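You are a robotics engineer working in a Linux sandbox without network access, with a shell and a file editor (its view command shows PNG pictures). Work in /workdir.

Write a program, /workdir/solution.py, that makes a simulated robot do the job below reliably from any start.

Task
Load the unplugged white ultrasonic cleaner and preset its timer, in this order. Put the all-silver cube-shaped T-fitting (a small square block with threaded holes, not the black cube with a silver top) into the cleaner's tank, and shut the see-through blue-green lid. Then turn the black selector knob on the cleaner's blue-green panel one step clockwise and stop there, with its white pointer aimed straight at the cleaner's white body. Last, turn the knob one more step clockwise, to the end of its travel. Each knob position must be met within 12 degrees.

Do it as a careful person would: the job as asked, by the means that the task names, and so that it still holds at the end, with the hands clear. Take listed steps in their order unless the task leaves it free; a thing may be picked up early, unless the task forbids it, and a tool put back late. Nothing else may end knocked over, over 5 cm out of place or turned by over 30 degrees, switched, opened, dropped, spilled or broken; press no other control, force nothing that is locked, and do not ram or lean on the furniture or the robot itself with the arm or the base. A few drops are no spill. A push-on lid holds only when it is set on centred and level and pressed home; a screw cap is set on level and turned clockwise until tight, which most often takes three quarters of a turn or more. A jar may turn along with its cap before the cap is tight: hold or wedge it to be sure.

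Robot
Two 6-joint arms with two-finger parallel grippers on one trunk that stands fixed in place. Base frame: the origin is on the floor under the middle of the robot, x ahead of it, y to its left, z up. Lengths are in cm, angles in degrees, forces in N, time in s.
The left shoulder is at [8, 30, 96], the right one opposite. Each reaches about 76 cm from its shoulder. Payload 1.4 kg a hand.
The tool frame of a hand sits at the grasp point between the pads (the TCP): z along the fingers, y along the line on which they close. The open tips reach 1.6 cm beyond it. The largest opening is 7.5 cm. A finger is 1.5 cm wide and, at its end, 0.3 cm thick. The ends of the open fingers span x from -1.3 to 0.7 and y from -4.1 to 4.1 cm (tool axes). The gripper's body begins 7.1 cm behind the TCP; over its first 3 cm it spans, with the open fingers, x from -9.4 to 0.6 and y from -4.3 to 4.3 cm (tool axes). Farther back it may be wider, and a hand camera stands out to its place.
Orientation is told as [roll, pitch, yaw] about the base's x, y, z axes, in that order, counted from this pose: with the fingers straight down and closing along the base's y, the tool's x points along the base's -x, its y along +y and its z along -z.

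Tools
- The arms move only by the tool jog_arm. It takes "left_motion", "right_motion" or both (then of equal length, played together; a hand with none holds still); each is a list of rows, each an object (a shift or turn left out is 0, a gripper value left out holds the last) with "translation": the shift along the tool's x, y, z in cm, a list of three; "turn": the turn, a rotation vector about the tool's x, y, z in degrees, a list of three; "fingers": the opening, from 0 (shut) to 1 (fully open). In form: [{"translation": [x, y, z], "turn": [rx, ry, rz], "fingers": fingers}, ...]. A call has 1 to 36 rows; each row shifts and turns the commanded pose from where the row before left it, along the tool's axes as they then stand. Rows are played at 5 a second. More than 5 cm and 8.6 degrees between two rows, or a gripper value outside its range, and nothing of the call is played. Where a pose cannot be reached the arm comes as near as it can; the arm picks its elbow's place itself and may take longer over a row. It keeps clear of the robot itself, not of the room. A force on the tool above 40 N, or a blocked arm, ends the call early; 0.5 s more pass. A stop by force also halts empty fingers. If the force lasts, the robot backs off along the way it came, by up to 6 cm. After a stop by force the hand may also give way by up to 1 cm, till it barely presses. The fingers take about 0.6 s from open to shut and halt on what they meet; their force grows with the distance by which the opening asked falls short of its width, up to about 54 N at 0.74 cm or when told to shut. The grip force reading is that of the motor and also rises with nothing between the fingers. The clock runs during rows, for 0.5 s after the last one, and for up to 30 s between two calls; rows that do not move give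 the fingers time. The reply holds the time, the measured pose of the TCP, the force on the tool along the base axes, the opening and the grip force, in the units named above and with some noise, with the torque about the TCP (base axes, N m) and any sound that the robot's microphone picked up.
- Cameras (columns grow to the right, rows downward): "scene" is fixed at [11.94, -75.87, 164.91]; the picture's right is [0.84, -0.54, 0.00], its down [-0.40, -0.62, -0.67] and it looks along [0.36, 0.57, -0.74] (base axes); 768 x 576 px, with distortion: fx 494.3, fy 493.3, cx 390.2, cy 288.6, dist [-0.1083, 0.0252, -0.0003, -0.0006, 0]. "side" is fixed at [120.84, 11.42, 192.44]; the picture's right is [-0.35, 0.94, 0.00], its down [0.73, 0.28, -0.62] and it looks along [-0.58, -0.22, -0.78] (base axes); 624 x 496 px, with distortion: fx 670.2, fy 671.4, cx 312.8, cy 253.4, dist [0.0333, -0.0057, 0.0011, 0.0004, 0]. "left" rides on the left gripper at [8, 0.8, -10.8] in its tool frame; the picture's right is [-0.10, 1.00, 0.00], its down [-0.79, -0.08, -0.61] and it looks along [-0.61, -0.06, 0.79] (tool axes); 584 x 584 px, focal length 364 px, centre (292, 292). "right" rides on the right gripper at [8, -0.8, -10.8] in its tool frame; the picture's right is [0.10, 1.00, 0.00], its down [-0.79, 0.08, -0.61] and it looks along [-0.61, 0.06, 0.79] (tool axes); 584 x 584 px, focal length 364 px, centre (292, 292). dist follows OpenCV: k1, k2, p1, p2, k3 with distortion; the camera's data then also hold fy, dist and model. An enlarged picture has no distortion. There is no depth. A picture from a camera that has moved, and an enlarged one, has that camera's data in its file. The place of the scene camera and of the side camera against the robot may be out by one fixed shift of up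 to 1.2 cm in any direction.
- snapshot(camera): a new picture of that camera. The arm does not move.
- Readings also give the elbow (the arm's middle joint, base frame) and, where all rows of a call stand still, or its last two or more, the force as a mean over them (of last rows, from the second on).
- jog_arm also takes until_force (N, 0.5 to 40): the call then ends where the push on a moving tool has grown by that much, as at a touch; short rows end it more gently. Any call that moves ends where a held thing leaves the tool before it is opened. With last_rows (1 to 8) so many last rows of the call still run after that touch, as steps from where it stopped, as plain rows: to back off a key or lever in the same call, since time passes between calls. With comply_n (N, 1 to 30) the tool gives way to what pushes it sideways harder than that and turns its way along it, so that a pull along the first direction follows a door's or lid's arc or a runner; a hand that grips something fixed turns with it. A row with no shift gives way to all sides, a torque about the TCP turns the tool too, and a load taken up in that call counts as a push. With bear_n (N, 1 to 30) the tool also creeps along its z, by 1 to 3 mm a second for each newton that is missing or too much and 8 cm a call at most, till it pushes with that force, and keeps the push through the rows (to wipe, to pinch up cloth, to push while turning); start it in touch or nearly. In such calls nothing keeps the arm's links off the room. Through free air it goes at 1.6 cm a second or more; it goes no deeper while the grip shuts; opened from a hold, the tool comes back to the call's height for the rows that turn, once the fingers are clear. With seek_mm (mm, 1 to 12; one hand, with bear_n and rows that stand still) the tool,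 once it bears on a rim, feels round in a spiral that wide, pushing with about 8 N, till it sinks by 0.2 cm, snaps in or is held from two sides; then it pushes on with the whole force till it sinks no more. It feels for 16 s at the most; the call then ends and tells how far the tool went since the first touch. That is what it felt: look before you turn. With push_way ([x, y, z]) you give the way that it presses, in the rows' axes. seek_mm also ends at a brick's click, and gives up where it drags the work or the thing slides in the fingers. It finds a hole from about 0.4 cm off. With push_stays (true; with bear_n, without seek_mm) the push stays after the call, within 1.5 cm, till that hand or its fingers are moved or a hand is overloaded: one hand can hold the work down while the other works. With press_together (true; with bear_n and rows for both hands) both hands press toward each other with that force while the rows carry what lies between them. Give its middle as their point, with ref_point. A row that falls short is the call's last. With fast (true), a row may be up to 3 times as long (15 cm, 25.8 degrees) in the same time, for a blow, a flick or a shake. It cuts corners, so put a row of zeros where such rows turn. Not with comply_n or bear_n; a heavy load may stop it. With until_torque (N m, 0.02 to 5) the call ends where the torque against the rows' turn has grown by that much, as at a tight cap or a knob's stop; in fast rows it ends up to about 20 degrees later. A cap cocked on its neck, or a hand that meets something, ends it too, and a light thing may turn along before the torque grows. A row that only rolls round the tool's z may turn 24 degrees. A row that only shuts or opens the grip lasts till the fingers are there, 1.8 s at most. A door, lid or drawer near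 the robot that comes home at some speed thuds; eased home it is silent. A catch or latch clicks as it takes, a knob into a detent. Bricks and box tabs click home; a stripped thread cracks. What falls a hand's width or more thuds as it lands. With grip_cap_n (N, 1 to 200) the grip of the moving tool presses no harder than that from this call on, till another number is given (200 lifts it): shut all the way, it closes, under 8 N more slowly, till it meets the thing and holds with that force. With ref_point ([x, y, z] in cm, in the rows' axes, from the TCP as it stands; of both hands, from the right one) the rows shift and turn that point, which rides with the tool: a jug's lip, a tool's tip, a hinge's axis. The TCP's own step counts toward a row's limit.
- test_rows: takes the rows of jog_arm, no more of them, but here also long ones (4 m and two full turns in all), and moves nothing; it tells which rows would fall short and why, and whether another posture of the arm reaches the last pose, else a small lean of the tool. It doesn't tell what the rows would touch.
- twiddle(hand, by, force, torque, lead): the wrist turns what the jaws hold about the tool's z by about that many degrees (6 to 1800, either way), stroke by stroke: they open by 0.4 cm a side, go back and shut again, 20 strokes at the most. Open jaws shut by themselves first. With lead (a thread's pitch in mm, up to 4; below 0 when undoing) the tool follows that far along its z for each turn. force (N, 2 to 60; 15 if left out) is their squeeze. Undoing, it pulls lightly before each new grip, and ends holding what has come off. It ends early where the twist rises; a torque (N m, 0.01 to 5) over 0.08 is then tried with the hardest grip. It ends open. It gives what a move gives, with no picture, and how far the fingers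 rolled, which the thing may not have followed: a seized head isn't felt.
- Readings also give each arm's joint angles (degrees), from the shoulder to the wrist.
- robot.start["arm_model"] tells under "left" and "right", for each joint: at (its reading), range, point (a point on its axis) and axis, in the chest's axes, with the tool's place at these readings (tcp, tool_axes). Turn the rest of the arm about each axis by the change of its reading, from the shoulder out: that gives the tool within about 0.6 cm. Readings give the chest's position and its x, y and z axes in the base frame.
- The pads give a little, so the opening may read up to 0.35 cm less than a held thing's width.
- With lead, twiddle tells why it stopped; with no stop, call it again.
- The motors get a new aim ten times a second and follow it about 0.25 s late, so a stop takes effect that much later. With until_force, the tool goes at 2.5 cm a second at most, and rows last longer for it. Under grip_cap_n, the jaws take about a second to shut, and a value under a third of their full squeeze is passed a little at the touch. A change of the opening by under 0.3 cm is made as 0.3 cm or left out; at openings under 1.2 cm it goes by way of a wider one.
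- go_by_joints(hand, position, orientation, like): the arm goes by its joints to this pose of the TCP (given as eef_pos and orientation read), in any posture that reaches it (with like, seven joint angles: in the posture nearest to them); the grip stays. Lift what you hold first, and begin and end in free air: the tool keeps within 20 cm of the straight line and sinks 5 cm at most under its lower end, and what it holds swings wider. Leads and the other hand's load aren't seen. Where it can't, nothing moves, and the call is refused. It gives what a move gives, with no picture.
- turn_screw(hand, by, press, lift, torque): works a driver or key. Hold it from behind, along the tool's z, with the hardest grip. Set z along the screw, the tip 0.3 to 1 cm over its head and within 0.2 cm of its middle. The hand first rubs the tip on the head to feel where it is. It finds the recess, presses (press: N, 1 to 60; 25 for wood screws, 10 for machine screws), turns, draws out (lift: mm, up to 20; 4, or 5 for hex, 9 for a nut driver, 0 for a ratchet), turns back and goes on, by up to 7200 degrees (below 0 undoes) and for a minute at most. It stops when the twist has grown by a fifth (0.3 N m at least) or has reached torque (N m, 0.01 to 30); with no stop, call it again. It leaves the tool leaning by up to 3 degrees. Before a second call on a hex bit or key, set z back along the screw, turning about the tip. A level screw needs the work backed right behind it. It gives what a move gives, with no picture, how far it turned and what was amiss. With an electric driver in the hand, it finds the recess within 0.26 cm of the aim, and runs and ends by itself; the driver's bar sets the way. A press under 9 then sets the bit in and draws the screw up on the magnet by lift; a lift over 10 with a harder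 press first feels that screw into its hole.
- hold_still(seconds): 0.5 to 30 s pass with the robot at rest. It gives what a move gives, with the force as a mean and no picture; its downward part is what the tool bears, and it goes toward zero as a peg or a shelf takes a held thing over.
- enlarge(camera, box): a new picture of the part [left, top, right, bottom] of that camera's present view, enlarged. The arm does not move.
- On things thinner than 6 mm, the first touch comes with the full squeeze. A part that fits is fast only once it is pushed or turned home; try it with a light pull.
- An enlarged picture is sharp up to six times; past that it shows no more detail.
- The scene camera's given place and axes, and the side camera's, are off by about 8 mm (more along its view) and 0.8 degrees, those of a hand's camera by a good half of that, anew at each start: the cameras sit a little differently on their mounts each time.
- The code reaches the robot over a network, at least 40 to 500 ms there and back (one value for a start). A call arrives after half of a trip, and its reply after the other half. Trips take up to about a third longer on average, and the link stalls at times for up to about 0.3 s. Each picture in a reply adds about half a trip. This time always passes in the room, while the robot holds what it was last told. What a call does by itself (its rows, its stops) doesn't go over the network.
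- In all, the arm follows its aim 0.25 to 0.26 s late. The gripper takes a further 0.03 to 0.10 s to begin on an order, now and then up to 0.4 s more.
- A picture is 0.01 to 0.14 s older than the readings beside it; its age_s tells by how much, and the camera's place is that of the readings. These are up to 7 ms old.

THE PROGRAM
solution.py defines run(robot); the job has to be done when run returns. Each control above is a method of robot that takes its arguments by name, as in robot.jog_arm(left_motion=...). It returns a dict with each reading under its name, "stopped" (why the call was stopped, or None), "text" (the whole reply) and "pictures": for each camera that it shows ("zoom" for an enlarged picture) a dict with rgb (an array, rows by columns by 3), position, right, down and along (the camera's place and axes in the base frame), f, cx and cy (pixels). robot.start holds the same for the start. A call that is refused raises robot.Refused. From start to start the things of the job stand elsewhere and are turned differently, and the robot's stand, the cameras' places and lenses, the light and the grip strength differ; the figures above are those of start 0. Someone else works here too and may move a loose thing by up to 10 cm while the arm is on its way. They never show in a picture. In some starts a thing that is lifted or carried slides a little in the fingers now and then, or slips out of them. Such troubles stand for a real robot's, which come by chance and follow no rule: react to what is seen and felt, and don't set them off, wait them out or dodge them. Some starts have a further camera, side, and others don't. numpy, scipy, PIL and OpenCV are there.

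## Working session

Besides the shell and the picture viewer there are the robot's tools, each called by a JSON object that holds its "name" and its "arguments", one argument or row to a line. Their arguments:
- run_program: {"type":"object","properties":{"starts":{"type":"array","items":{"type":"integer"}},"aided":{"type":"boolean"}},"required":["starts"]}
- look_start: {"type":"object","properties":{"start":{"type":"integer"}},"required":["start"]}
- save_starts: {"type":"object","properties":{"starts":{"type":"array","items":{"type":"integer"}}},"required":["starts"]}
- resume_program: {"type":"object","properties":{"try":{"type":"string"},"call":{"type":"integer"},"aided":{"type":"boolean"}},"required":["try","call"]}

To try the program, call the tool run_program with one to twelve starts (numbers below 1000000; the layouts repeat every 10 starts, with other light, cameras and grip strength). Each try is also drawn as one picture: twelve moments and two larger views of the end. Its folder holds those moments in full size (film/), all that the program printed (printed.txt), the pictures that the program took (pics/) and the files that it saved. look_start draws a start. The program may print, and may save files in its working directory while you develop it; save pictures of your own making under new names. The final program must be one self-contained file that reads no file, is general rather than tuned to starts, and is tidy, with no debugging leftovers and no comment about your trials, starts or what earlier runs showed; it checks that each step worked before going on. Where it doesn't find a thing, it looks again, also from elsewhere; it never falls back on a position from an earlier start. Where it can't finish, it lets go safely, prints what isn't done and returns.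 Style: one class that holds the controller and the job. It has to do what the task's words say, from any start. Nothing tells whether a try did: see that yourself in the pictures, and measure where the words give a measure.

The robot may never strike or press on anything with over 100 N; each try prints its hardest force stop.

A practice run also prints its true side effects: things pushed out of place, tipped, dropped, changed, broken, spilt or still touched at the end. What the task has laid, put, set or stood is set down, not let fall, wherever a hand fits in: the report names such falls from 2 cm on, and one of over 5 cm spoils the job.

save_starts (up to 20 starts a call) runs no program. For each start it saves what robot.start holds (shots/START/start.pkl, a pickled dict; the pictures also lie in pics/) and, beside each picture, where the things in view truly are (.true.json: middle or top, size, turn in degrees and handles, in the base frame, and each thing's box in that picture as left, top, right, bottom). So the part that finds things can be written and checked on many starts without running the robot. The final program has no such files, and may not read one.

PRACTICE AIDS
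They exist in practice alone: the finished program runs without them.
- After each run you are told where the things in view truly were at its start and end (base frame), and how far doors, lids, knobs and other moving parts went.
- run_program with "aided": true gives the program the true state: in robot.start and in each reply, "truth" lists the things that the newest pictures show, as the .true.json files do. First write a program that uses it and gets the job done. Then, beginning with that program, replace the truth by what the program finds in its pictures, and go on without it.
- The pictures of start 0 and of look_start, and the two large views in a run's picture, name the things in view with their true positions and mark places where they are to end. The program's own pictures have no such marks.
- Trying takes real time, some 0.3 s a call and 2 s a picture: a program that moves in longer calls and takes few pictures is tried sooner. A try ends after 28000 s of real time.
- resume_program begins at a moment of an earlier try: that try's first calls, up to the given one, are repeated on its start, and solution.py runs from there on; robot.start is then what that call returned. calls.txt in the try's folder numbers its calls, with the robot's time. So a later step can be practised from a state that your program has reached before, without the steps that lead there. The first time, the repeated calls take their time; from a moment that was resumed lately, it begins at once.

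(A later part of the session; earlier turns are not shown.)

```bash
cd /workdir && ls -la . src dev runs && cat src/a_geometry.py
```

```text
.:
total 68
drwxr-xr-x  8 agent agent  4096 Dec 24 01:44 .
drwxr-xr-x 22 root  root   4096 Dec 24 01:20 ..
drwxr-xr-x  2 agent agent  4096 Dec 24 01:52 dev
drwxr-xr-x  2 agent agent  4096 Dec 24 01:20 pics
drwxr-xr-x 12 agent agent  4096 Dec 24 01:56 runs
drwxr-xr-x 22 agent agent  4096 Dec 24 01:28 shots
-rw-r--r--  1 agent agent 35732 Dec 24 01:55 solution.py
drwxr-xr-x  2 agent agent  4096 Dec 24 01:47 src
drwxr-xr-x  3 agent agent  4096 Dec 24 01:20 start0

dev:
total 128440
drwxr-xr-x 2 agent agent      4096 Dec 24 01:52 .
drwxr-xr-x 8 agent agent      4096 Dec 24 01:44 ..
-rw-r--r-- 1 agent agent     24900 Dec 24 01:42 G.pkl
-rw-r--r-- 1 agent agent 127587652 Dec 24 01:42 V.pkl
-rw-r--r-- 1 agent agent      2928 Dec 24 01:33 base.py
-rw-r--r-- 1 agent agent       651 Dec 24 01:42 err.py
-rw-r--r-- 1 agent agent      1668 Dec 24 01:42 err2.py
-rw-r--r-- 1 agent agent      1184 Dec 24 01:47 exp1.py
-rw-r--r-- 1 agent agent       511 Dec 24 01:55 exp2.py
-rw-r--r-- 1 agent agent      4519 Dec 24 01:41 fitc.py
-rw-r--r-- 1 agent agent       638 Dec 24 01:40 g.pkl
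-rw-r--r-- 1 agent agent      4596 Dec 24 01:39 grip.py
-rw-r--r-- 1 agent agent      2047 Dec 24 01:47 hooks.py
-rw-r--r-- 1 agent agent    876613 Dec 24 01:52 m0.png
-rw-r--r-- 1 agent agent   2944948 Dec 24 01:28 m1.png
-rw-r--r-- 1 agent agent      4082 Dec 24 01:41 model.py
-rw-r--r-- 1 agent agent       663 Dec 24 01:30 mont.py
-rw-r--r-- 1 agent agent      2288 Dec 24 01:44 plan0.py
-rw-r--r-- 1 agent agent       815 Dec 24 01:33 rect.py
-rw-r--r-- 1 agent agent       810 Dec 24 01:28 summ.py
-rw-r--r-- 1 agent agent      1118 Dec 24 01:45 t_search.py

runs:
total 48
drwxr-xr-x 12 agent agent 4096 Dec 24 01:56 .
drwxr-xr-x  8 agent agent 4096 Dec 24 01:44 ..
drwxr-xr-x  4 agent agent 4096 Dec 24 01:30 002_start0
drwxr-xr-x  4 agent agent 4096 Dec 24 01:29 002_start1
drwxr-xr-x  4 agent agent 4096 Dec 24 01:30 002_start3
drwxr-xr-x  4 agent agent 4096 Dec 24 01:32 003_start0
drwxr-xr-x  4 agent agent 4096 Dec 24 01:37 004_start0
drwxr-xr-x  4 agent agent 4096 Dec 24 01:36 004_start3
drwxr-xr-x  4 agent agent 4096 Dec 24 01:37 004_start7
drwxr-xr-x  4 agent agent 4096 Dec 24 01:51 005_start2
drwxr-xr-x  3 agent agent 4096 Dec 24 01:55 006_start2
drwxr-xr-x  4 agent agent 4096 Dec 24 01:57 007_start2

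src:
total 48
drwxr-xr-x 2 agent agent  4096 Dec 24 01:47 .
drwxr-xr-x 8 agent agent  4096 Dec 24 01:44 ..
-rw-r--r-- 1 agent agent  8212 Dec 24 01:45 a_geometry.py
-rw-r--r-- 1 agent agent 11742 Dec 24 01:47 b_vision.py
-rw-r--r-- 1 agent agent     0 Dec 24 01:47 c_fitting.py
-rw-r--r-- 1 agent agent 13220 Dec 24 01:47 d_control.py
-rw-r--r-- 1 agent agent     0 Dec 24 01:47 e_job.py
"""Put the silver T-fitting into the ultrasonic cleaner, shut the lid and preset the timer.

Lengths are in cm and angles in degrees. A pose is a 4 x 4 matrix; the helpers also take
stacks of poses. The cleaner's shape is known, so every picture of it both locates it and
calibrates the camera and the arm that took the picture.
"""
import cv2
import numpy as np
from numpy.linalg import inv, norm
from scipy.optimize import least_squares
from scipy.spatial.transform import Rotation

HANDS = ("left", "right")


# ---------------------------------------------------------------- poses

def shift(x=0.0, y=0.0, z=0.0):
    offset = np.stack(np.broadcast_arrays(x, y, z), -1)
    pose = np.tile(np.eye(4), offset.shape[:-1] + (1, 1))
    pose[..., :3, 3] = offset
    return pose


def turn(axis, angle):
    i, j = {"x": (1, 2), "y": (2, 0), "z": (0, 1)}[axis]
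    angle = np.radians(angle)
    pose = np.tile(np.eye(4), angle.shape + (1, 1))
    pose[..., i, i] = pose[..., j, j] = np.cos(angle)
    pose[..., j, i], pose[..., i, j] = np.sin(angle), -np.sin(angle)
    return pose


def to_pose(vector):
    """The pose for a shift followed by a rotation vector."""
    pose = np.eye(4)
    pose[:3, :3] = Rotation.from_rotvec(vector[3:], degrees=True).as_matrix()
    pose[:3, 3] = vector[:3]
    return pose


def to_vector(pose):
    rotation = Rotation.from_matrix(pose[..., :3, :3]).as_rotvec(degrees=True)
    return np.concatenate([pose[..., :3, 3], rotation], -1)


def carry(pose, points):
    """Points [n, 3] of the pose's own frame, told in the outer frame."""
    return points @ np.swapaxes(pose[..., :3, :3], -1, -2) + pose[..., None, :3, 3]


def grid(*axes):
    return np.stack(np.meshgrid(*axes, indexing="ij"), -1).reshape(-1, len(axes)).astype(float)


def span(first, last, step):
    return np.linspace(first, last, int(round(abs(last - first) / step)) + 1)


# ---------------------------------------------------------------- the arms

ARM_BASE = {"left": np.array([6.0, 30.0, 96.0]), "right": np.array([6.0, -30.0, 96.0])}
SIDE = {"left": 1, "right": -1}
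SHOULDER_OFFSET = 2.0
LINKS = np.array([26.4, 25.23, 7.4])
STRAIGHT_ELBOW = 13.77
WRIST_TO_TCP = np.array([4.4, 0.0, 16.65])
JOINT_LOW = np.array([-140, -88, STRAIGHT_ELBOW + 17, -88, -80, -118])
JOINT_HIGH = np.array([140, 118, 175, 88, 80, 118])
FINGERS_DOWN = np.diag([-1.0, 1.0, -1.0, 1.0])
FULL_GAP = 7.5
# Sections of a finger: the tool's z, the x of its slanted edge, its thickness.
FINGER = np.array([[-7.4, -9.0, 2.5], [-5.3, -7.4, 2.5], [-1.3, -3.3, 0.8], [1.6, -0.7, 0.3]])
FINGER_FRONT = 0.6


def arm_frames(hand, joints):
    """The poses of the elbow, the forearm's end, the wrist and the tool."""
    swing, lift, bend, pitch, yaw, roll = np.moveaxis(joints, -1, 0)
    shoulder = shift(*ARM_BASE[hand]) @ turn("z", swing) @ shift(SHOULDER_OFFSET) @ turn("y", lift)
    elbow = shoulder @ shift(z=LINKS[0]) @ turn("y", bend - STRAIGHT_ELBOW)
    forearm = elbow @ shift(z=LINKS[1]) @ turn("y", pitch + STRAIGHT_ELBOW - 180)
    wrist = forearm @ shift(z=-LINKS[2])
    tool = wrist @ turn("x", yaw) @ turn("z", roll) @ FINGERS_DOWN @ shift(*WRIST_TO_TCP)
    return elbow, forearm, wrist, tool


def tool_pose(hand, joints):
    return arm_frames(hand, joints)[3]


def solve_joints(hand, pose):
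    """The joint angles for a tool pose; out of reach, the elbow comes out straight."""
    wrist = pose[..., :3, 3] - pose[..., :3, :3] @ WRIST_TO_TCP - ARM_BASE[hand]
    swing = np.arctan2(wrist[..., 1], wrist[..., 0])
    rest = turn("z", -np.degrees(swing)) @ pose @ FINGERS_DOWN
    slope = np.arctan2(rest[..., 0, 2], rest[..., 2, 2]) + np.pi
    yaw = np.arcsin(np.clip(-rest[..., 1, 2], -1, 1))
    roll = np.arctan2(rest[..., 1, 0], rest[..., 1, 1])
    upper, lower, last = LINKS
    out = np.hypot(wrist[..., 0], wrist[..., 1]) - SHOULDER_OFFSET - last * np.sin(slope)
    up = wrist[..., 2] - last * np.cos(slope)
    bend = np.arccos(np.clip((out**2 + up**2 - upper**2 - lower**2) / (2 * upper * lower), -1, 1))
    lift = np.arctan2(out, up) - np.arctan2(lower * np.sin(bend), upper + lower * np.cos(bend))
    bend = bend + np.radians(STRAIGHT_ELBOW)
    return np.degrees(np.stack([swing, lift, bend, slope - lift - bend, yaw, roll], -1))


def joint_margin(joints):
    return np.minimum(joints - JOINT_LOW, JOINT_HIGH - joints).min(-1)


def attitudes(headings, pitches, rolls):
    """Tool orientations and their angles. Pitch leans the tool about its closing line."""
    angles = grid(headings, pitches, rolls)
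    heading, pitch, roll = angles.T
    return turn("z", heading) @ turn("x", roll) @ turn("y", -pitch) @ FINGERS_DOWN, angles


def finger_points(gap):
    z, across, outer, side = grid(np.linspace(-7.4, 1.6, 10), [0, 0.5, 1], [0, 1], [-1, 1]).T
    edge, thickness = (np.interp(z, FINGER[:, 0], FINGER[:, i]) for i in (1, 2))
    x = FINGER_FRONT + across * (edge - FINGER_FRONT)
    return np.stack([x, side * (gap / 2 + outer * thickness), z], -1)


def arm_spheres(hand, joints):
    """Centres and radii of spheres that cover forearm, wrist, gripper body and camera."""
    elbow, _, wrist, tool = arm_frames(hand, joints)
    camera = [8.6, 0.8 * SIDE[hand], -11.6]
    parts = [(tool, grid(span(-8, -0.8, 2.4), span(-3.3, 3.3, 2.2), [-7.7]), 1.6),
             (tool, grid([-4.4], [0], span(-17, -10, 2.3)), 3.6),
             (tool, np.linspace(camera, [-2, 0, -14], 8), 0.9),
             (tool, np.array([camera]), 2.0),
             (wrist, grid([0, 4.5], [0], [0]), 4.0),
             (elbow, grid([0], [0], span(7, LINKS[1], 4.5)), 4.5)]
    centres = np.concatenate([carry(pose, points) for pose, points, _ in parts], -2)
    return centres, np.concatenate([np.full(len(points), r) for _, points, r in parts])


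# ---------------------------------------------------------------- the cleaner and the fitting
# The cleaner's frame stands on the table under the tank's middle, with y toward the hinge.

TABLE_HEIGHT = 76.0
BODY_HALF, BODY_TOP = (9.2, 6.6), 10.65
TANK_HALF, TANK_FLOOR = (7.3, 4.75), 4.3
PANEL_HALF_WIDTH, PANEL_FRONT, PANEL_TOP = 7.96, -11.17, 5.03
KNOB, KNOB_RADIUS, KNOB_TOP = (-4.0, -9.05), 1.15, 6.7
BUTTON, BUTTON_RADIUS, BUTTON_TOP = (1.8, -9.2), 0.88, 5.3
HINGE = (0.0, 6.8, 11.1)
LID_HALF_WIDTH, LID_LENGTH, LID_OPEN = 8.57, 12.83, 105.0
HANDLE_HALF_WIDTH, HANDLE_REACH, HANDLE_HEIGHT, HANDLE_RADIUS = 2.4, 11.2, 2.85, 0.45
KNOB_STEPS = (0.0, 50.0)  # the pointer's angle, clockwise from straight at the body
FITTING_WIDTH, FITTING_HEIGHT = 2.4, 2.0


def lid_frame(angle):
    """The lid's frame: at the hinge, with the lid along -y and its handle toward z."""
    return shift(*HINGE) @ turn("x", -np.asarray(angle))


def prism_distance(points, centre, half, corner, low, high):
    """The signed distance to an upright prism over a rounded rectangle."""
    x = abs(points[..., 0] - centre[0]) - half[0] + corner
    y = abs(points[..., 1] - centre[1]) - half[1] + corner
    flat = np.hypot(x.clip(0), y.clip(0)) + np.maximum(x, y).clip(None, 0) - corner
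    tall = np.maximum(low - points[..., 2], points[..., 2] - high)
    return np.hypot(flat.clip(0), tall.clip(0)) + np.maximum(flat, tall).clip(None, 0)


def housing_distance(points):
    body = prism_distance(points, (0, 0), BODY_HALF, 2.1, 0, BODY_TOP)
    taper = 0.09 * (BODY_TOP - points[..., 2]).clip(0)
    return np.maximum(body, -prism_distance(points, (0, 0), TANK_HALF, 2.8, -9, 99) - taper)


def panel_distance(points):
    return prism_distance(points, (0, PANEL_FRONT + 2.7), (PANEL_HALF_WIDTH, 2.7), 0.5, 0, PANEL_TOP)


def knob_distance(points):
    return prism_distance(points, KNOB, [KNOB_RADIUS] * 2, KNOB_RADIUS, 0, KNOB_TOP)


def button_distance(points):
    return prism_distance(points, BUTTON, [BUTTON_RADIUS] * 2, BUTTON_RADIUS, 0, BUTTON_TOP)


def lid_distance(points, angle):
    points = carry(inv(lid_frame(angle)), points)
    plate = prism_distance(points, (0, -LID_LENGTH / 2), (LID_HALF_WIDTH, LID_LENGTH / 2), 0, -0.2, 0.2)
    handle = prism_distance(points, (0, -HANDLE_REACH), (HANDLE_HALF_WIDTH + HANDLE_RADIUS, HANDLE_RADIUS),
                            HANDLE_RADIUS, 0, HANDLE_HEIGHT + HANDLE_RADIUS)
    return np.minimum(plate, handle)
```

```bash
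cd /workdir && cat src/b_vision.py
```

```text
# ---------------------------------------------------------------- pictures

# Colour weights under which a part is brighter than what lies around it.
WHITE, TEAL, YELLOW = (0.3, 0, 0.7), (-2, 1, 1), (0.8, 0, -0.8)
BLACK, STEEL = (0, -1, -0.5), (-0.2, -0.2, -0.2)


def stated_pose(picture):
    pose = np.eye(4)
    pose[:3] = np.transpose([picture[key] for key in ("right", "down", "along", "position")])
    return to_pose(to_vector(pose))


def project(picture, camera, points):
    """The pixels of points, for a camera pose told in the points' frame."""
    local = (points - camera[:3, 3]) @ camera[:3, :3]
    flat = local[..., :2] / local[..., 2:].clip(0.1)
    k1, k2 = picture.get("dist", (0, 0))[:2]
    r2 = (flat**2).sum(-1, keepdims=True).clip(0, 2)
    focal = np.array([picture["f"], picture.get("fy", picture["f"])])
    return flat * (1 + k1 * r2 + k2 * r2**2) * focal + [picture["cx"], picture["cy"]]


def in_frame(picture, pixels, border=2):
    size = np.array(picture["rgb"].shape[1::-1])
    return ((pixels > border) & (pixels < size - border)).all(-1)


def blur(image, sigma):
    return cv2.GaussianBlur(image.astype(np.float32), (0, 0), sigma)


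def sample(image, pixels):
    """The image's values at a two-dimensional array of pixels."""
    return cv2.remap(image, (pixels - 0.5).astype(np.float32), None, cv2.INTER_LINEAR,
                     borderMode=cv2.BORDER_REPLICATE)


def peaks(values, radius, count):
    """The indices of the highest local maxima."""
    top = values >= cv2.dilate(values, np.ones((2 * radius + 1,) * 2))
    return np.argwhere(top)[np.argsort(-values[top])[:count]]


def edge_strength(image, pixels, normals, colours, width):
    """From -1 to 1: how clearly the colour steps at pixels [m, n, 2] along n normals."""
    step = sample(image, pixels - width * normals) - sample(image, pixels + width * normals)
    step = norm(step, axis=-1) if colours is None else (step * colours).sum(-1)
    return step / (abs(step) + 20)


def unit_normals(directions):
    return directions[:, ::-1] * [1, -1] / norm(directions, axis=1, keepdims=True).clip(1e-9)


def visible(picture, pixels):
    seen = in_frame(picture, pixels)
    return seen & (sample(picture["mask"], pixels) == 0) if "mask" in picture else seen


def align(picture, camera, outline, reaches, spread):
    """Move the camera till a model's outline lies on the picture's edges.

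    Gives the camera's pose, the covariance of that pose and the share of the outline that fits.
    """
    image, step = blur(picture["rgb"], 0.7), np.zeros(6)
    offsets = np.linspace(-1, 1, 41)
    for reach in reaches:
        points, normals, colours = outline(to_pose(step) @ camera)
        pixels = project(picture, to_pose(step) @ camera, points)
        strength = edge_strength(image, pixels + reach * offsets[:, None, None] * normals,
                                 normals, colours, max(0.7, reach / 10))
        strength *= 1 - 0.3 * offsets[:, None]**2
        offset = offsets[strength.argmax(0)]
        edges = pixels + reach * offset[:, None] * normals
        seen = visible(picture, edges[None])[0]
        weights = (strength.max(0) - 0.1).clip(0) * seen * (abs(offset) < 1)

        def misfit(step):
            gaps = ((project(picture, to_pose(step) @ camera, points) - edges) * normals).sum(1)
            return np.concatenate([weights * gaps, 0.1 * step / spread])

        fit = least_squares(misfit, step, loss="cauchy", f_scale=0.1 * reach, max_nfev=10)
        step = fit.x
    fitting = abs(fit.fun[:-6]) < weights
    covariance = inv(fit.jac.T @ fit.jac + np.diag(0.1 / spread**2))
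    return to_pose(step) @ camera, covariance, fitting.sum() / max(seen.sum(), len(seen) / 4)


# ---------------------------------------------------------------- seeing the fingers

def finger_edges(hand, gap):
    """Points on the open gripper's outline as its own camera sees it, and their directions."""
    finger = [((0.55, 0.3, 1.58), (0.62, 0.78, -1.27), 12), ((0.62, 0.95, -1.58), (0.6, 2.52, -5.32), 20),
              ((0.35, 0, 1.52), (-0.62, 0, 1.52), 6), ((-0.87, -0.02, 1.32), (-4.91, 0.23, -3.08), 20)]
    rack = [((0.62, -1.3, -6.09), (0.62, -3, -6.09), 14), ((0.62, -3.5, -6.34), (0.62, -3.5, -7.25), 6)]
    lines = [(np.linspace(*edge) + [0, gap / 2, 0]) * [1, side, 1]
             for side, edges in ((SIDE[hand], finger + rack), (-SIDE[hand], finger)) for edge in edges]
    lines.append(np.linspace((-0.81, -0.3 * SIDE[hand], -6.62), (-0.81, -2.4 * SIDE[hand], -6.62), 14))
    return np.vstack(lines), np.vstack([np.gradient(line, axis=0) for line in lines])


def fit_mount(picture, mount, hand, gap):
    """The hand camera's true pose in the tool frame, and the share of the outline that fits."""
    points, directions = finger_edges(hand, gap)
    normals = unit_normals(project(picture, mount, points + directions) - project(picture, mount, points))
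    offsets = grid(span(-1.5, 1.5, 0.1), span(-1.1, 1.1, 0.1), span(-1.5, 1.5, 0.1))
    pixels = project(picture, mount, points - offsets[:, None])
    best = edge_strength(blur(picture["rgb"], 1.5), pixels, normals, None, 2).sum(1).argmax()
    mount, _, share = align(picture, shift(*offsets[best]) @ mount, lambda _: (points, normals, None),
                            (5, 3, 2), np.repeat([0.3, 0.1], 3))
    return mount, share


def gripper_mask(picture, mount, gap, holding):
    """Where a hand camera sees its own gripper and what that holds."""
    fingers = finger_points(gap)
    parts = [fingers[fingers[:, 1] > 0], fingers[fingers[:, 1] < 0], grid([0.6, -9], [-5, 5], [-6.1, -12])]
    if holding:
        parts.append(grid([-1.9, 1.3], [-1.3, 1.3], [-0.8, 2.4]))
    mask = np.zeros(picture["rgb"].shape[:2], np.uint8)
    for part in parts:
        cv2.fillConvexPoly(mask, cv2.convexHull(project(picture, mount, part).astype(np.int32)), 255)
    return cv2.dilate(mask, np.ones((7, 7)))


# ---------------------------------------------------------------- seeing the cleaner

def rings(centre, half, heights, power=2.0, count=48):
    """Points on a superellipse at each of the heights."""
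    angle, z = grid(np.arange(count) * 2 * np.pi / count, heights).T
    unit = np.stack([np.cos(angle), np.sin(angle)], -1)
    return np.column_stack([centre + half * unit / norm(unit, power, axis=1, keepdims=True), z])


def rounded(corners, radius):
    """Points of balls round the corners."""
    ways = grid(*[[-1, 0, 1]] * 3)
    return (corners[:, None] + radius * ways / norm(ways, axis=1, keepdims=True).clip(1)).reshape(-1, 3)


def housing_parts():
    """The convex parts of the cleaner without its lid, each with its colour."""
    body = np.vstack([rings((0, 0), BODY_HALF, (0.8, 10.3), 8.4), rings((0, 0), (8.97, 6.38), [BODY_TOP], 8.4)])
    panel = rounded(grid([0.54 - PANEL_HALF_WIDTH, PANEL_HALF_WIDTH - 0.54], [PANEL_FRONT + 0.54, -6],
                         [1.0, PANEL_TOP - 0.52]), 0.54)
    hinges = [rings(HINGE[1:], 0.42, (x - 1.2, x + 1.2), count=12)[:, [2, 0, 1]] for x in (-5, 5)]
    return [(body, WHITE), (panel, TEAL), (hinges[0], TEAL), (hinges[1], TEAL),
            (rings((0, 0), (7.73, 5.18), [10.5], 4.85), STEEL),
            (rings(KNOB, KNOB_RADIUS, (PANEL_TOP, KNOB_TOP)), BLACK),
            (rings(BUTTON, BUTTON_RADIUS, (5.1, BUTTON_TOP)), YELLOW)]


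def lid_parts(angle):
    plate = grid([-LID_HALF_WIDTH, LID_HALF_WIDTH], [-0.3, -LID_LENGTH], [-0.17, 0.17])
    bar = rounded(grid([-2.2, 2.2], [-HANDLE_REACH], [HANDLE_HEIGHT]), HANDLE_RADIUS)
    return [(carry(lid_frame(angle), part), TEAL) for part in (plate, bar)]


def hidden_by_cleaner(points, eye):
    ways = (eye - points) / norm(eye - points, axis=1, keepdims=True)
    x, y, z = (points + span(0.15, 14, 0.25)[:, None, None] * ways).T
    body = ((x / (BODY_HALF[0] - 0.15))**8 + (y / (BODY_HALF[1] - 0.15))**8 < 1) & (z < BODY_TOP - 0.25)
    panel = (abs(x) < PANEL_HALF_WIDTH - 0.2) & (y > PANEL_FRONT + 0.2) & (y < 0) & (z < PANEL_TOP - 0.2)
    knob = (np.hypot(x - KNOB[0], y - KNOB[1]) < KNOB_RADIUS - 0.1) & (z < KNOB_TOP - 0.1)
    return (body | panel | knob).any(1)


def cleaner_outline(picture, camera, parts, spacing=0.3):
    """The unhidden points on the parts' silhouettes, with their outward normals and colours."""
    found = []
    for corners, colour in parts:
        pixels = project(picture, camera, corners)
        hull = cv2.convexHull(pixels.astype(np.float32), returnPoints=False).ravel()
        hull = np.append(hull, hull[0])
        run = np.append(0, np.cumsum(norm(np.diff(corners[hull], axis=0), axis=1)))
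        at = np.arange(spacing / 2, run[-1], spacing)
        points = np.stack([np.interp(at, run, values) for values in corners[hull].T], -1)
        normals = unit_normals(np.diff(pixels[hull], axis=0))[np.searchsorted(run, at) - 1]
        found.append((points, normals, np.tile(colour, (len(at), 1))))
    points, normals, colours = map(np.vstack, zip(*found))
    keep = ~hidden_by_cleaner(points, camera[:3, 3])
    return points[keep], normals[keep], colours[keep]


def fit_cleaner(picture, camera, parts, slack=4.0):
    """Fit the camera's pose in the cleaner's frame, from a guess that aims up to slack beside it."""
    points, normals, colours = cleaner_outline(picture, camera, parts, 0.6)
    scale = picture["f"] / norm(camera[:3, 3] - [0, 0, BODY_TOP / 2])
    offsets = grid(*[span(-slack, slack, 0.2) * scale] * 2)
    pixels = project(picture, camera, points) + offsets[:, None]
    strength = edge_strength(blur(picture["rgb"], 2.5), pixels, normals, colours, 4) * visible(picture, pixels)
    right, down = np.degrees(offsets[strength.sum(1).argmax()] / picture["f"])
    return align(picture, camera @ to_pose([0, 0, 0, down, -right, 0]),
                 lambda pose: cleaner_outline(picture, pose, parts), (14, 10, 7, 5, 3, 2),
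                 np.repeat([0.5, 1.5], 3))


def search_cleaner(picture, camera, table):
    """The likeliest places (x, y, heading) of the cleaner in a whole picture."""
    xs, ys = span(15, 100, 1), span(-60, 60, 1)
    tops = grid(xs, ys, [table + BODY_TOP - 2]).reshape(len(xs), len(ys), 3)
    pixels = project(picture, camera, tops)
    red, _, blue = np.moveaxis(sample(blur(picture["rgb"], 1), pixels), -1, 0)
    white = (2.5 * np.minimum(red, blue) - 1.5 * np.maximum(red, blue)).clip(0, 110) * visible(picture, pixels)
    parts, found = housing_parts(), []
    offsets = grid(span(-6, 6, 0.75), span(-6, 6, 0.75), [0])
    for i, j in peaks(blur(white, 4) - 0.5 * blur(white, 10), 5, 6):
        scale = picture["f"] / norm(tops[i, j] - camera[:3, 3])
        image = blur(picture["rgb"], 0.45 * scale)
        for heading in range(-180, 180, 12):
            frame = shift(xs[i], ys[j], table) @ turn("z", heading)
            local = inv(frame) @ camera
            points, normals, colours = cleaner_outline(picture, local, parts, 1.0)
            pixels = project(picture, local, points + offsets[:, None])
            score = (edge_strength(image, pixels, normals, colours, 0.7 * scale) * visible(picture, pixels)).mean(1)
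            found.append((score.max(), (*carry(frame, offsets)[score.argmax(), :2], heading)))
    return [place for _, place in sorted(found, reverse=True)[:5]]


def read_lid(picture, camera):
    """The lid's angle, and how strongly its edges show there."""
    image, angles, scores = blur(picture["rgb"], 1.2), span(0, LID_OPEN, 1), []
    for angle in angles:
        points, normals, colours = cleaner_outline(picture, camera, lid_parts(angle))
        pixels = project(picture, camera, points)[None]
        scores.append((edge_strength(image, pixels, normals, colours, 2) * visible(picture, pixels)).mean())
    return angles[np.argmax(scores)], max(scores)
```

```bash
cd /workdir && cat src/d_control.py && cat dev/hooks.py && cat dev/exp1.py
```

```text
# ---------------------------------------------------------------- the controller and the job

# The estimated state: joint offsets, the fixed cameras' errors, the cleaner's x, y, z and
# heading, and the fitting's x and y.
SLOT = {"left": slice(0, 6), "right": slice(6, 12), "scene": slice(12, 18), "side": slice(18, 24),
        "cleaner": slice(24, 28), "fitting": slice(28, 30)}
JOINT_ERROR = [0.7, 0.5, 0.7, 1.0, 1.5, 2.5]
CAMERA_ERROR = [0.9, 0.9, 1.3, 0.6, 0.6, 0.6]
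CLUTTER_HEIGHT = 2.6
PARKED = {hand: np.array([15.0 * SIDE[hand], -35, 125, 30, 0, 0]) for hand in HANDS}


class CleanerJob:
    """Raises RuntimeError from within a step when that step has to be begun anew."""

    def __init__(self, robot):
        self.robot = robot
        self.reading = robot.start
        self.fixed_cameras = [name for name in ("scene", "side") if name in robot.start["pictures"]]
        self.state = np.zeros(30)
        self.state[SLOT["cleaner"]] = [np.inf, 0, TABLE_HEIGHT, 0]
        self.state[SLOT["cleaner"]][0] = 500
        self.covariance = np.diag(np.square(JOINT_ERROR * 2 + CAMERA_ERROR * 2 + [5, 5, 0.5, 15, 5, 5]))
        self.mount = {}
        self.lid = LID_OPEN
        self.holder = None

    # ------------------------------------------------------------ the estimate

    def read_joints(self, hand):
        swing, lift, _, bend, pitch, yaw, roll = self.reading[f"{hand}_joint angles"]
        return np.array([-SIDE[hand] * swing, lift, bend, pitch, SIDE[hand] * (yaw - 90), SIDE[hand] * roll])

    def joints(self, hand):
        return self.read_joints(hand) + self.state[SLOT[hand]]

    def tool(self, hand):
        return tool_pose(hand, self.joints(hand))

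    def gap(self, hand):
        return self.reading[f"{hand}_finger_gap"]

    def cleaner(self, state=None):
        x, y, z, heading = (self.state if state is None else state)[SLOT["cleaner"]]
        return shift(x, y, z) @ turn("z", heading)

    def table(self):
        return self.state[SLOT["cleaner"]][2]

    def camera(self, picture, state=None):
        """The true pose of the camera that took a picture."""
        name = picture["camera"]
        error = (self.state if state is None else state)[SLOT[name]]
        if name in HANDS:
            return tool_pose(name, picture["joints"] + error) @ self.mount[name]
        return stated_pose(picture) @ to_pose(error)

    def loosen(self, name, spread):
        """Trust a part of the state less."""
        self.covariance[SLOT[name], SLOT[name]] += np.diag(np.square(spread))

    def learn(self, misfit, noise):
        """A Kalman update by a measurement; one that is too unlikely is turned down."""
        state = self.state
        for _ in range(3):
            error = misfit(state)
            slope = np.transpose([misfit(state + nudge) - error for nudge in 1e-3 * np.eye(len(state))]) / 1e-3
            error += slope @ (self.state - state)
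            weight = inv(slope @ self.covariance @ slope.T + noise)
            gain = self.covariance @ slope.T @ weight
            state = self.state - gain @ error
        self.note("learn", error, error @ weight @ error)  # DEV
        if error @ weight @ error > 40:
            return False
        self.state, self.covariance = state, self.covariance - gain @ slope @ self.covariance
        return True

    # ------------------------------------------------------------ moving

    def jog(self, hand, rows, **options):
        for first in range(0, len(rows), 36):
            self.reading = self.robot.jog_arm(**{f"{hand}_motion": rows[first:first + 36]}, **options)
            if self.reading["stopped"]:
                raise RuntimeError(f"the {hand} arm was stopped ({self.reading['stopped']})")

    def set_gap(self, hand, gap, **options):
        self.jog(hand, [{"fingers": min(gap / FULL_GAP, 1.0)}] * 2, **options)

    def follow(self, hand, waypoints, speed=15.0, **options):
        """Go through waypoints of joint angles, at most at that speed in cm/s, easing in and out."""
        corners = np.vstack([self.joints(hand), waypoints]) - self.state[SLOT[hand]]
        dense = np.linspace(corners[:-1], corners[1:], 12, axis=1).reshape(-1, 6)
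        poses = tool_pose(hand, dense)
        steps = to_vector(inv(poses[:-1]) @ poses[1:])
        rows = np.maximum(norm(steps[:, :3], axis=1) / speed * 5, norm(steps[:, 3:], axis=1) / min(speed, 8))
        clock = np.append(0, np.cumsum(rows + 1e-6))
        pace = np.ones(int(clock[-1]) + 2)
        pace[[0, -1]] = 0.5
        ticks = clock[-1] * np.append(0, np.cumsum(pace)) / pace.sum()
        poses = tool_pose(hand, np.transpose([np.interp(ticks, clock, angles) for angles in dense.T]))
        self.loosen(hand, (0.01 * np.ptp(dense, axis=0)).clip(0.02, 0.12))
        self.jog(hand, [{"translation": step[:3], "turn": step[3:]}
                        for step in to_vector(inv(poses[:-1]) @ poses[1:]).tolist()], **options)

    def slide(self, hand, goal, speed=6.0):
        """Move the tool straight to a pose nearby."""
        start = self.tool(hand)
        way = to_vector(inv(start) @ goal)
        poses = np.array([start @ to_pose(share * way) for share in span(0.25, 1, 0.25)])
        self.follow(hand, solve_joints(hand, poses), speed)

    def settle(self, hand, goal, within=0.12):
        """Slide to a pose and make up for what the soft joints leave undone."""
        self.slide(hand, goal)
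        for _ in range(5):
            error = to_vector(inv(self.tool(hand)) @ goal)
            self.note("settle", error)  # DEV
            if norm(error[:3]) < within:
                break
            self.jog(hand, [{"translation": (0.8 * error[:3]).clip(-0.6, 0.6).tolist(),
                             "turn": (0.3 * error[3:]).clip(-1, 1).tolist()}])

    def reachable(self, hand, joints):
        return np.minimum(joint_margin(joints), joint_margin(joints - self.state[SLOT[hand]])) > 3

    def clearance(self, hand, joints, gap, lid):
        """The least distance of the arm from what it must not touch, for each set of joint angles."""
        def distance(points):
            rigid = np.minimum(housing_distance(points), button_distance(points))
            return rigid if lid is None else np.minimum(rigid, lid_distance(points, lid))

        local = inv(self.cleaner())
        fingers = carry(local @ tool_pose(hand, joints), finger_points(gap))
        centres, radii = arm_spheres(hand, joints)
        centres = carry(local, centres)
        low = np.minimum(np.minimum(panel_distance(centres), knob_distance(centres)),
                         centres[..., 2] - CLUTTER_HEIGHT)
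        return np.minimum(distance(fingers).min(-1), (np.minimum(distance(centres), low) - radii).min(-1))

    def travel(self, hand, goal):
        """Go through free air to the joint angles, raising the arm as far as the way asks for."""
        start, routes = self.joints(hand), []
        for first, last in grid(span(0, 40, 8), span(0, 40, 8)):
            corners = np.array([start, start - [0, first, 0, 0, 0, 0], goal - [0, last, 0, 0, 0, 0], goal])
            path = np.vstack([np.linspace(a, b, n) for a, b, n in zip(corners, corners[1:], (8, 40, 8))])
            room = np.minimum(self.clearance(hand, path, self.gap(hand), self.lid),
                              tool_pose(hand, path)[:, 2, 3] - self.table() - KNOB_TOP)
            lack = min(room[0], room[-1], 3.5) - room.min()
            routes.append((200 * lack + 10 * (3.5 - room[8:-8]).clip(0).mean() + first + last, lack, corners[1:]))
        _, lack, corners = min(routes, key=lambda route: route[0])
        self.note("travel", hand, lack, corners)  # DEV
        self.follow(hand, corners)

    def park(self, hand):
        if abs(self.joints(hand) - PARKED[hand]).max() > 8:
            self.travel(hand, PARKED[hand])

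    def choose(self, hand, poses, cost, gap, lid, enough):
        """The best of many sequences of poses [n, m, 4, 4]: its score, clearance and index."""
        joints = solve_joints(hand, poses)
        able = np.flatnonzero(self.reachable(hand, joints).all(1))
        best = (-np.inf, -np.inf, 0)
        for batch in np.array_split(able[np.argsort(cost[able])], len(able) // 150 + 1):
            if len(batch) == 0 or enough - cost[batch[0]] <= best[0]:
                break
            room = self.clearance(hand, joints[batch], gap, lid).min(1)
            best = max(best, *zip(np.minimum(room, enough) - cost[batch], room, batch))
        return best

    # ------------------------------------------------------------ looking

    def photo(self, name, target=None, radius=None):
        """A new picture, enlarged to that radius round a point if one is given."""
        def tagged(picture):
            picture = dict(picture, camera=name)
            if name in HANDS:
                picture["joints"] = self.read_joints(name)
                picture["mask"] = gripper_mask(picture, self.mount[name], self.gap(name), self.holder == name)
            return picture

        if target is None:
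            return tagged(self.robot.snapshot(camera=name)["pictures"][name])
        whole = tagged(self.robot.start["pictures"][name])
        camera, size = self.camera(whole), np.array(whole["rgb"].shape[1::-1])
        half = np.clip(radius * whole["f"] / norm(target - camera[:3, 3]), size[1] / 12, size[1] / 2)
        middle = project(whole, camera, target).clip(half, size - half)
        box = np.concatenate([middle - half, middle + half]).astype(int).tolist()
        return tagged(self.robot.enlarge(camera=name, box=box)["pictures"]["zoom"])

    def calibrate_mount(self, hand):
        """Find where the hand's camera truly sits, from the fingers in its pictures."""
        tool = shift(*self.reading[f"{hand}_eef_pos"])
        for axis, angle in zip("zyx", self.reading[f"{hand}_orientation"][::-1]):
            tool = tool @ turn(axis, angle)
        picture = self.robot.snapshot(camera=hand)["pictures"][hand]
        mount, share = fit_mount(picture, inv(tool @ FINGERS_DOWN) @ stated_pose(picture), hand, self.gap(hand))
        self.note("mount", hand, to_vector(mount), share)  # DEV
        return mount, share

    def aim_camera(self, hand, target, distance, heading):
        """Bring the hand's camera to look at a point, with the hand turned about so from the arm."""
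        bearing = np.degrees(np.arctan2(*(target - ARM_BASE[hand])[1::-1]))
        turns, angles = attitudes(bearing + span(-90, 90, 15), span(-20, 60, 10), span(-45, 45, 15))
        distances = distance + span(0, 12, 4)
        seen = carry(self.mount[hand], np.outer(distances, [0, -0.33, 0.94]))
        poses = (shift(*target) @ turns[:, None] @ shift(*-seen.T)).reshape(-1, 1, 4, 4)
        cost = np.add.outer(abs(angles - [bearing + heading, 5, 0]) @ [0.01, 0.02, 0.02], 0.05 * distances)
        _, room, index = self.choose(hand, poses, cost.ravel(), self.gap(hand), self.lid, 4)
        if room < 2.5:
            raise RuntimeError(f"the {hand} hand finds no place to look from")
        self.travel(hand, solve_joints(hand, poses[index, 0]))

    def measure_cleaner(self, picture, guess=None):
        """Fit the cleaner in a picture and learn from it; tells whether that went well."""
        parts = housing_parts() + (lid_parts(self.lid) if self.lid in (0, LID_OPEN) else [])
        guess = inv(self.cleaner()) @ self.camera(picture) if guess is None else guess
        camera, covariance, share = fit_cleaner(picture, guess, parts)
        self.keep("cleaner", picture, camera=camera, lid=self.lid, share=share)  # DEV
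        noise = 4 * covariance + np.diag(np.repeat([0.06, 0.2], 3)**2)
        noise[:3, :3] += np.outer(camera[:3, 3], camera[:3, 3]) * 0.005**2
        return share > 0.55 and self.learn(
            lambda state: to_vector(inv(self.cleaner(state)) @ self.camera(picture, state) @ inv(camera)), noise)

    def spot_cleaner(self, name):
        """Search one camera's whole view for the cleaner."""
        picture = self.photo(name)
        camera = self.camera(picture)
        fits = [fit_cleaner(picture, inv(shift(x, y, self.table()) @ turn("z", heading)) @ camera, housing_parts(), 1)
                for x, y, heading in search_cleaner(picture, camera, self.table())]
        local, _, share = max(fits, key=lambda fit: fit[2])
        self.note("spot", name, [round(fit[2], 2) for fit in fits])  # DEV
        if share < 0.6:
            return False
        frame = camera @ inv(local)
        self.state[SLOT["cleaner"]][[0, 1, 3]] = *frame[:2, 3], np.degrees(np.arctan2(frame[1, 0], frame[0, 0]))
        self.loosen("cleaner", [5, 5, 0, 15])
        return self.measure_cleaner(self.photo(name, self.cleaner_middle(), 17))

    def cleaner_middle(self):
        return (self.cleaner() @ [0, -1, 9, 1])[:3]

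    def find_cleaner(self):
        if not any(self.spot_cleaner(name) for name in self.fixed_cameras):
            raise RuntimeError("the cleaner was not found")

    def survey(self, hand):
        """Calibrate an arm by looking at the cleaner in several postures."""
        for heading in (-45, 45, 0):
            self.aim_camera(hand, self.cleaner_middle(), 30, heading)
            self.measure_cleaner(self.photo(hand))

import pickle, time, traceback
np.set_printoptions(suppress=True, precision=2, linewidth=200)
class Spy:
    def __init__(s, robot):
        s.r = robot; s.start = robot.start; s.Refused = robot.Refused; s.n = 0; s.f = open('log.txt', 'w'); s.T = {}; s.see(robot.start)
    def see(s, o):
        for t in o.get('truth') or []:
            if t['name'].startswith(('tee', 'cleaner', 'ultra')):
                k = [t.get(a) for a in ('centre', 'yaw', 'tilt', 'now')]
                if k != [s.T.get(t['name'], {}).get(a) for a in ('centre', 'yaw', 'tilt', 'now')]: print('   TRUTH', t['name'], k, file=s.f)
                s.T[t['name']] = t
    def __getattr__(s, name):
        def call(**k):
            o = getattr(s.r, name)(**k); s.n += 1
            h = 'left' if 'left_motion' in k else 'right'
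            ex = {a: (len(b) if 'motion' in a else b) for a, b in k.items()}
            print(f'#{s.n}', name, ex, *([o['t'], o[h + '_eef_pos'], 'F', o[h + '_wrist_force'], 'M', o[h + '_moment'], 'gap', o[h + '_finger_gap'], o[h + '_grasp_force'], o['stopped'],
                  [l for l in o['text'].split('\n') if not l.startswith(('left_', 'right_', 'chest', 't:')) and 'joints allow' not in l]] if 't' in o else []), file=s.f, flush=True)
            s.see(o); return o
        return call
KEPT = []
def _note(self, *a): print('  ', *[str(np.round(x, 2) if isinstance(x, float) else x).replace('\n', '') for x in a], file=self.robot.f, flush=True)
def _keep(self, kind, picture, **k):
    KEPT.append(dict(kind=kind, n=self.robot.n, picture=picture, pose=self.camera(picture), state=self.state.copy(), truth=dict(self.robot.T), **k))
    self.note('keep', len(KEPT) - 1, kind, picture['camera'], {a: np.round(b, 2).tolist() for a, b in k.items() if np.size(b) < 7})
CleanerJob.note = _note; CleanerJob.keep = _keep
_run = run
def run(robot):
    spy = Spy(robot)
    try: _run(spy)
    except Exception: traceback.print_exc(file=spy.f); print(traceback.format_exc())
    finally: spy.f.flush(); pickle.dump(KEPT, open('kept.pkl', 'wb'))

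def run(robot):
    j=CleanerJob(robot)
    for h in HANDS:
        j.mount[h]=j.calibrate_mount(h)[0]; j.follow(h,[j.joints(h)-[0,25,0,0,0,0],PARKED[h]]); j.calibrate_mount(h)
    j.find_cleaner(); j.note(j.state)
    for c in j.fixed_cameras: j.measure_cleaner(j.photo(c,j.cleaner_middle(),17))
    h='right'; j.survey(h); j.note(j.state)
    t=np.array(robot.T['tee fitting']['centre'])
    for hd in (-40,0,40):
        j.aim_camera(h,t,24,hd); j.keep('tee',j.photo(h,t,8))
        for c in j.fixed_cameras: j.keep('hand',j.photo(c,carry(j.tool(h),np.array([[0,0,-7.]]))[0],13),q=j.joints(h))
    j.set_gap(h,0)
    C=j.cleaner(); R,A=attitudes(span(-180,165,15),span(-10,50,10),span(-30,30,10))
    angs=np.array([122,105,95,85,75,60]); pts=(C@lid_frame(angs)@[-5.8,-11,.2,1])[:,:3]; pts=np.vstack([pts[0]+[0,0,7],pts])
    P=shift(*pts.T)@R[:,None]@shift(z=-1.6)
    ok=j.reachable(h,solve_joints(h,P)).all(1); P=P[ok]; A=A[ok]
    s,room,i=j.choose(h,P[:,:2],abs(A[:,1:]).sum(1)*.005,0,105,1.5); j.note('lid',room,A[i])
    j.travel(h,solve_joints(h,P[i,0]))
    for p in P[i,1:]:
        j.slide(h,p,3); j.photo('scene')
    j.slide(h,shift(z=5)@j.tool(h)); j.photo('scene')
```

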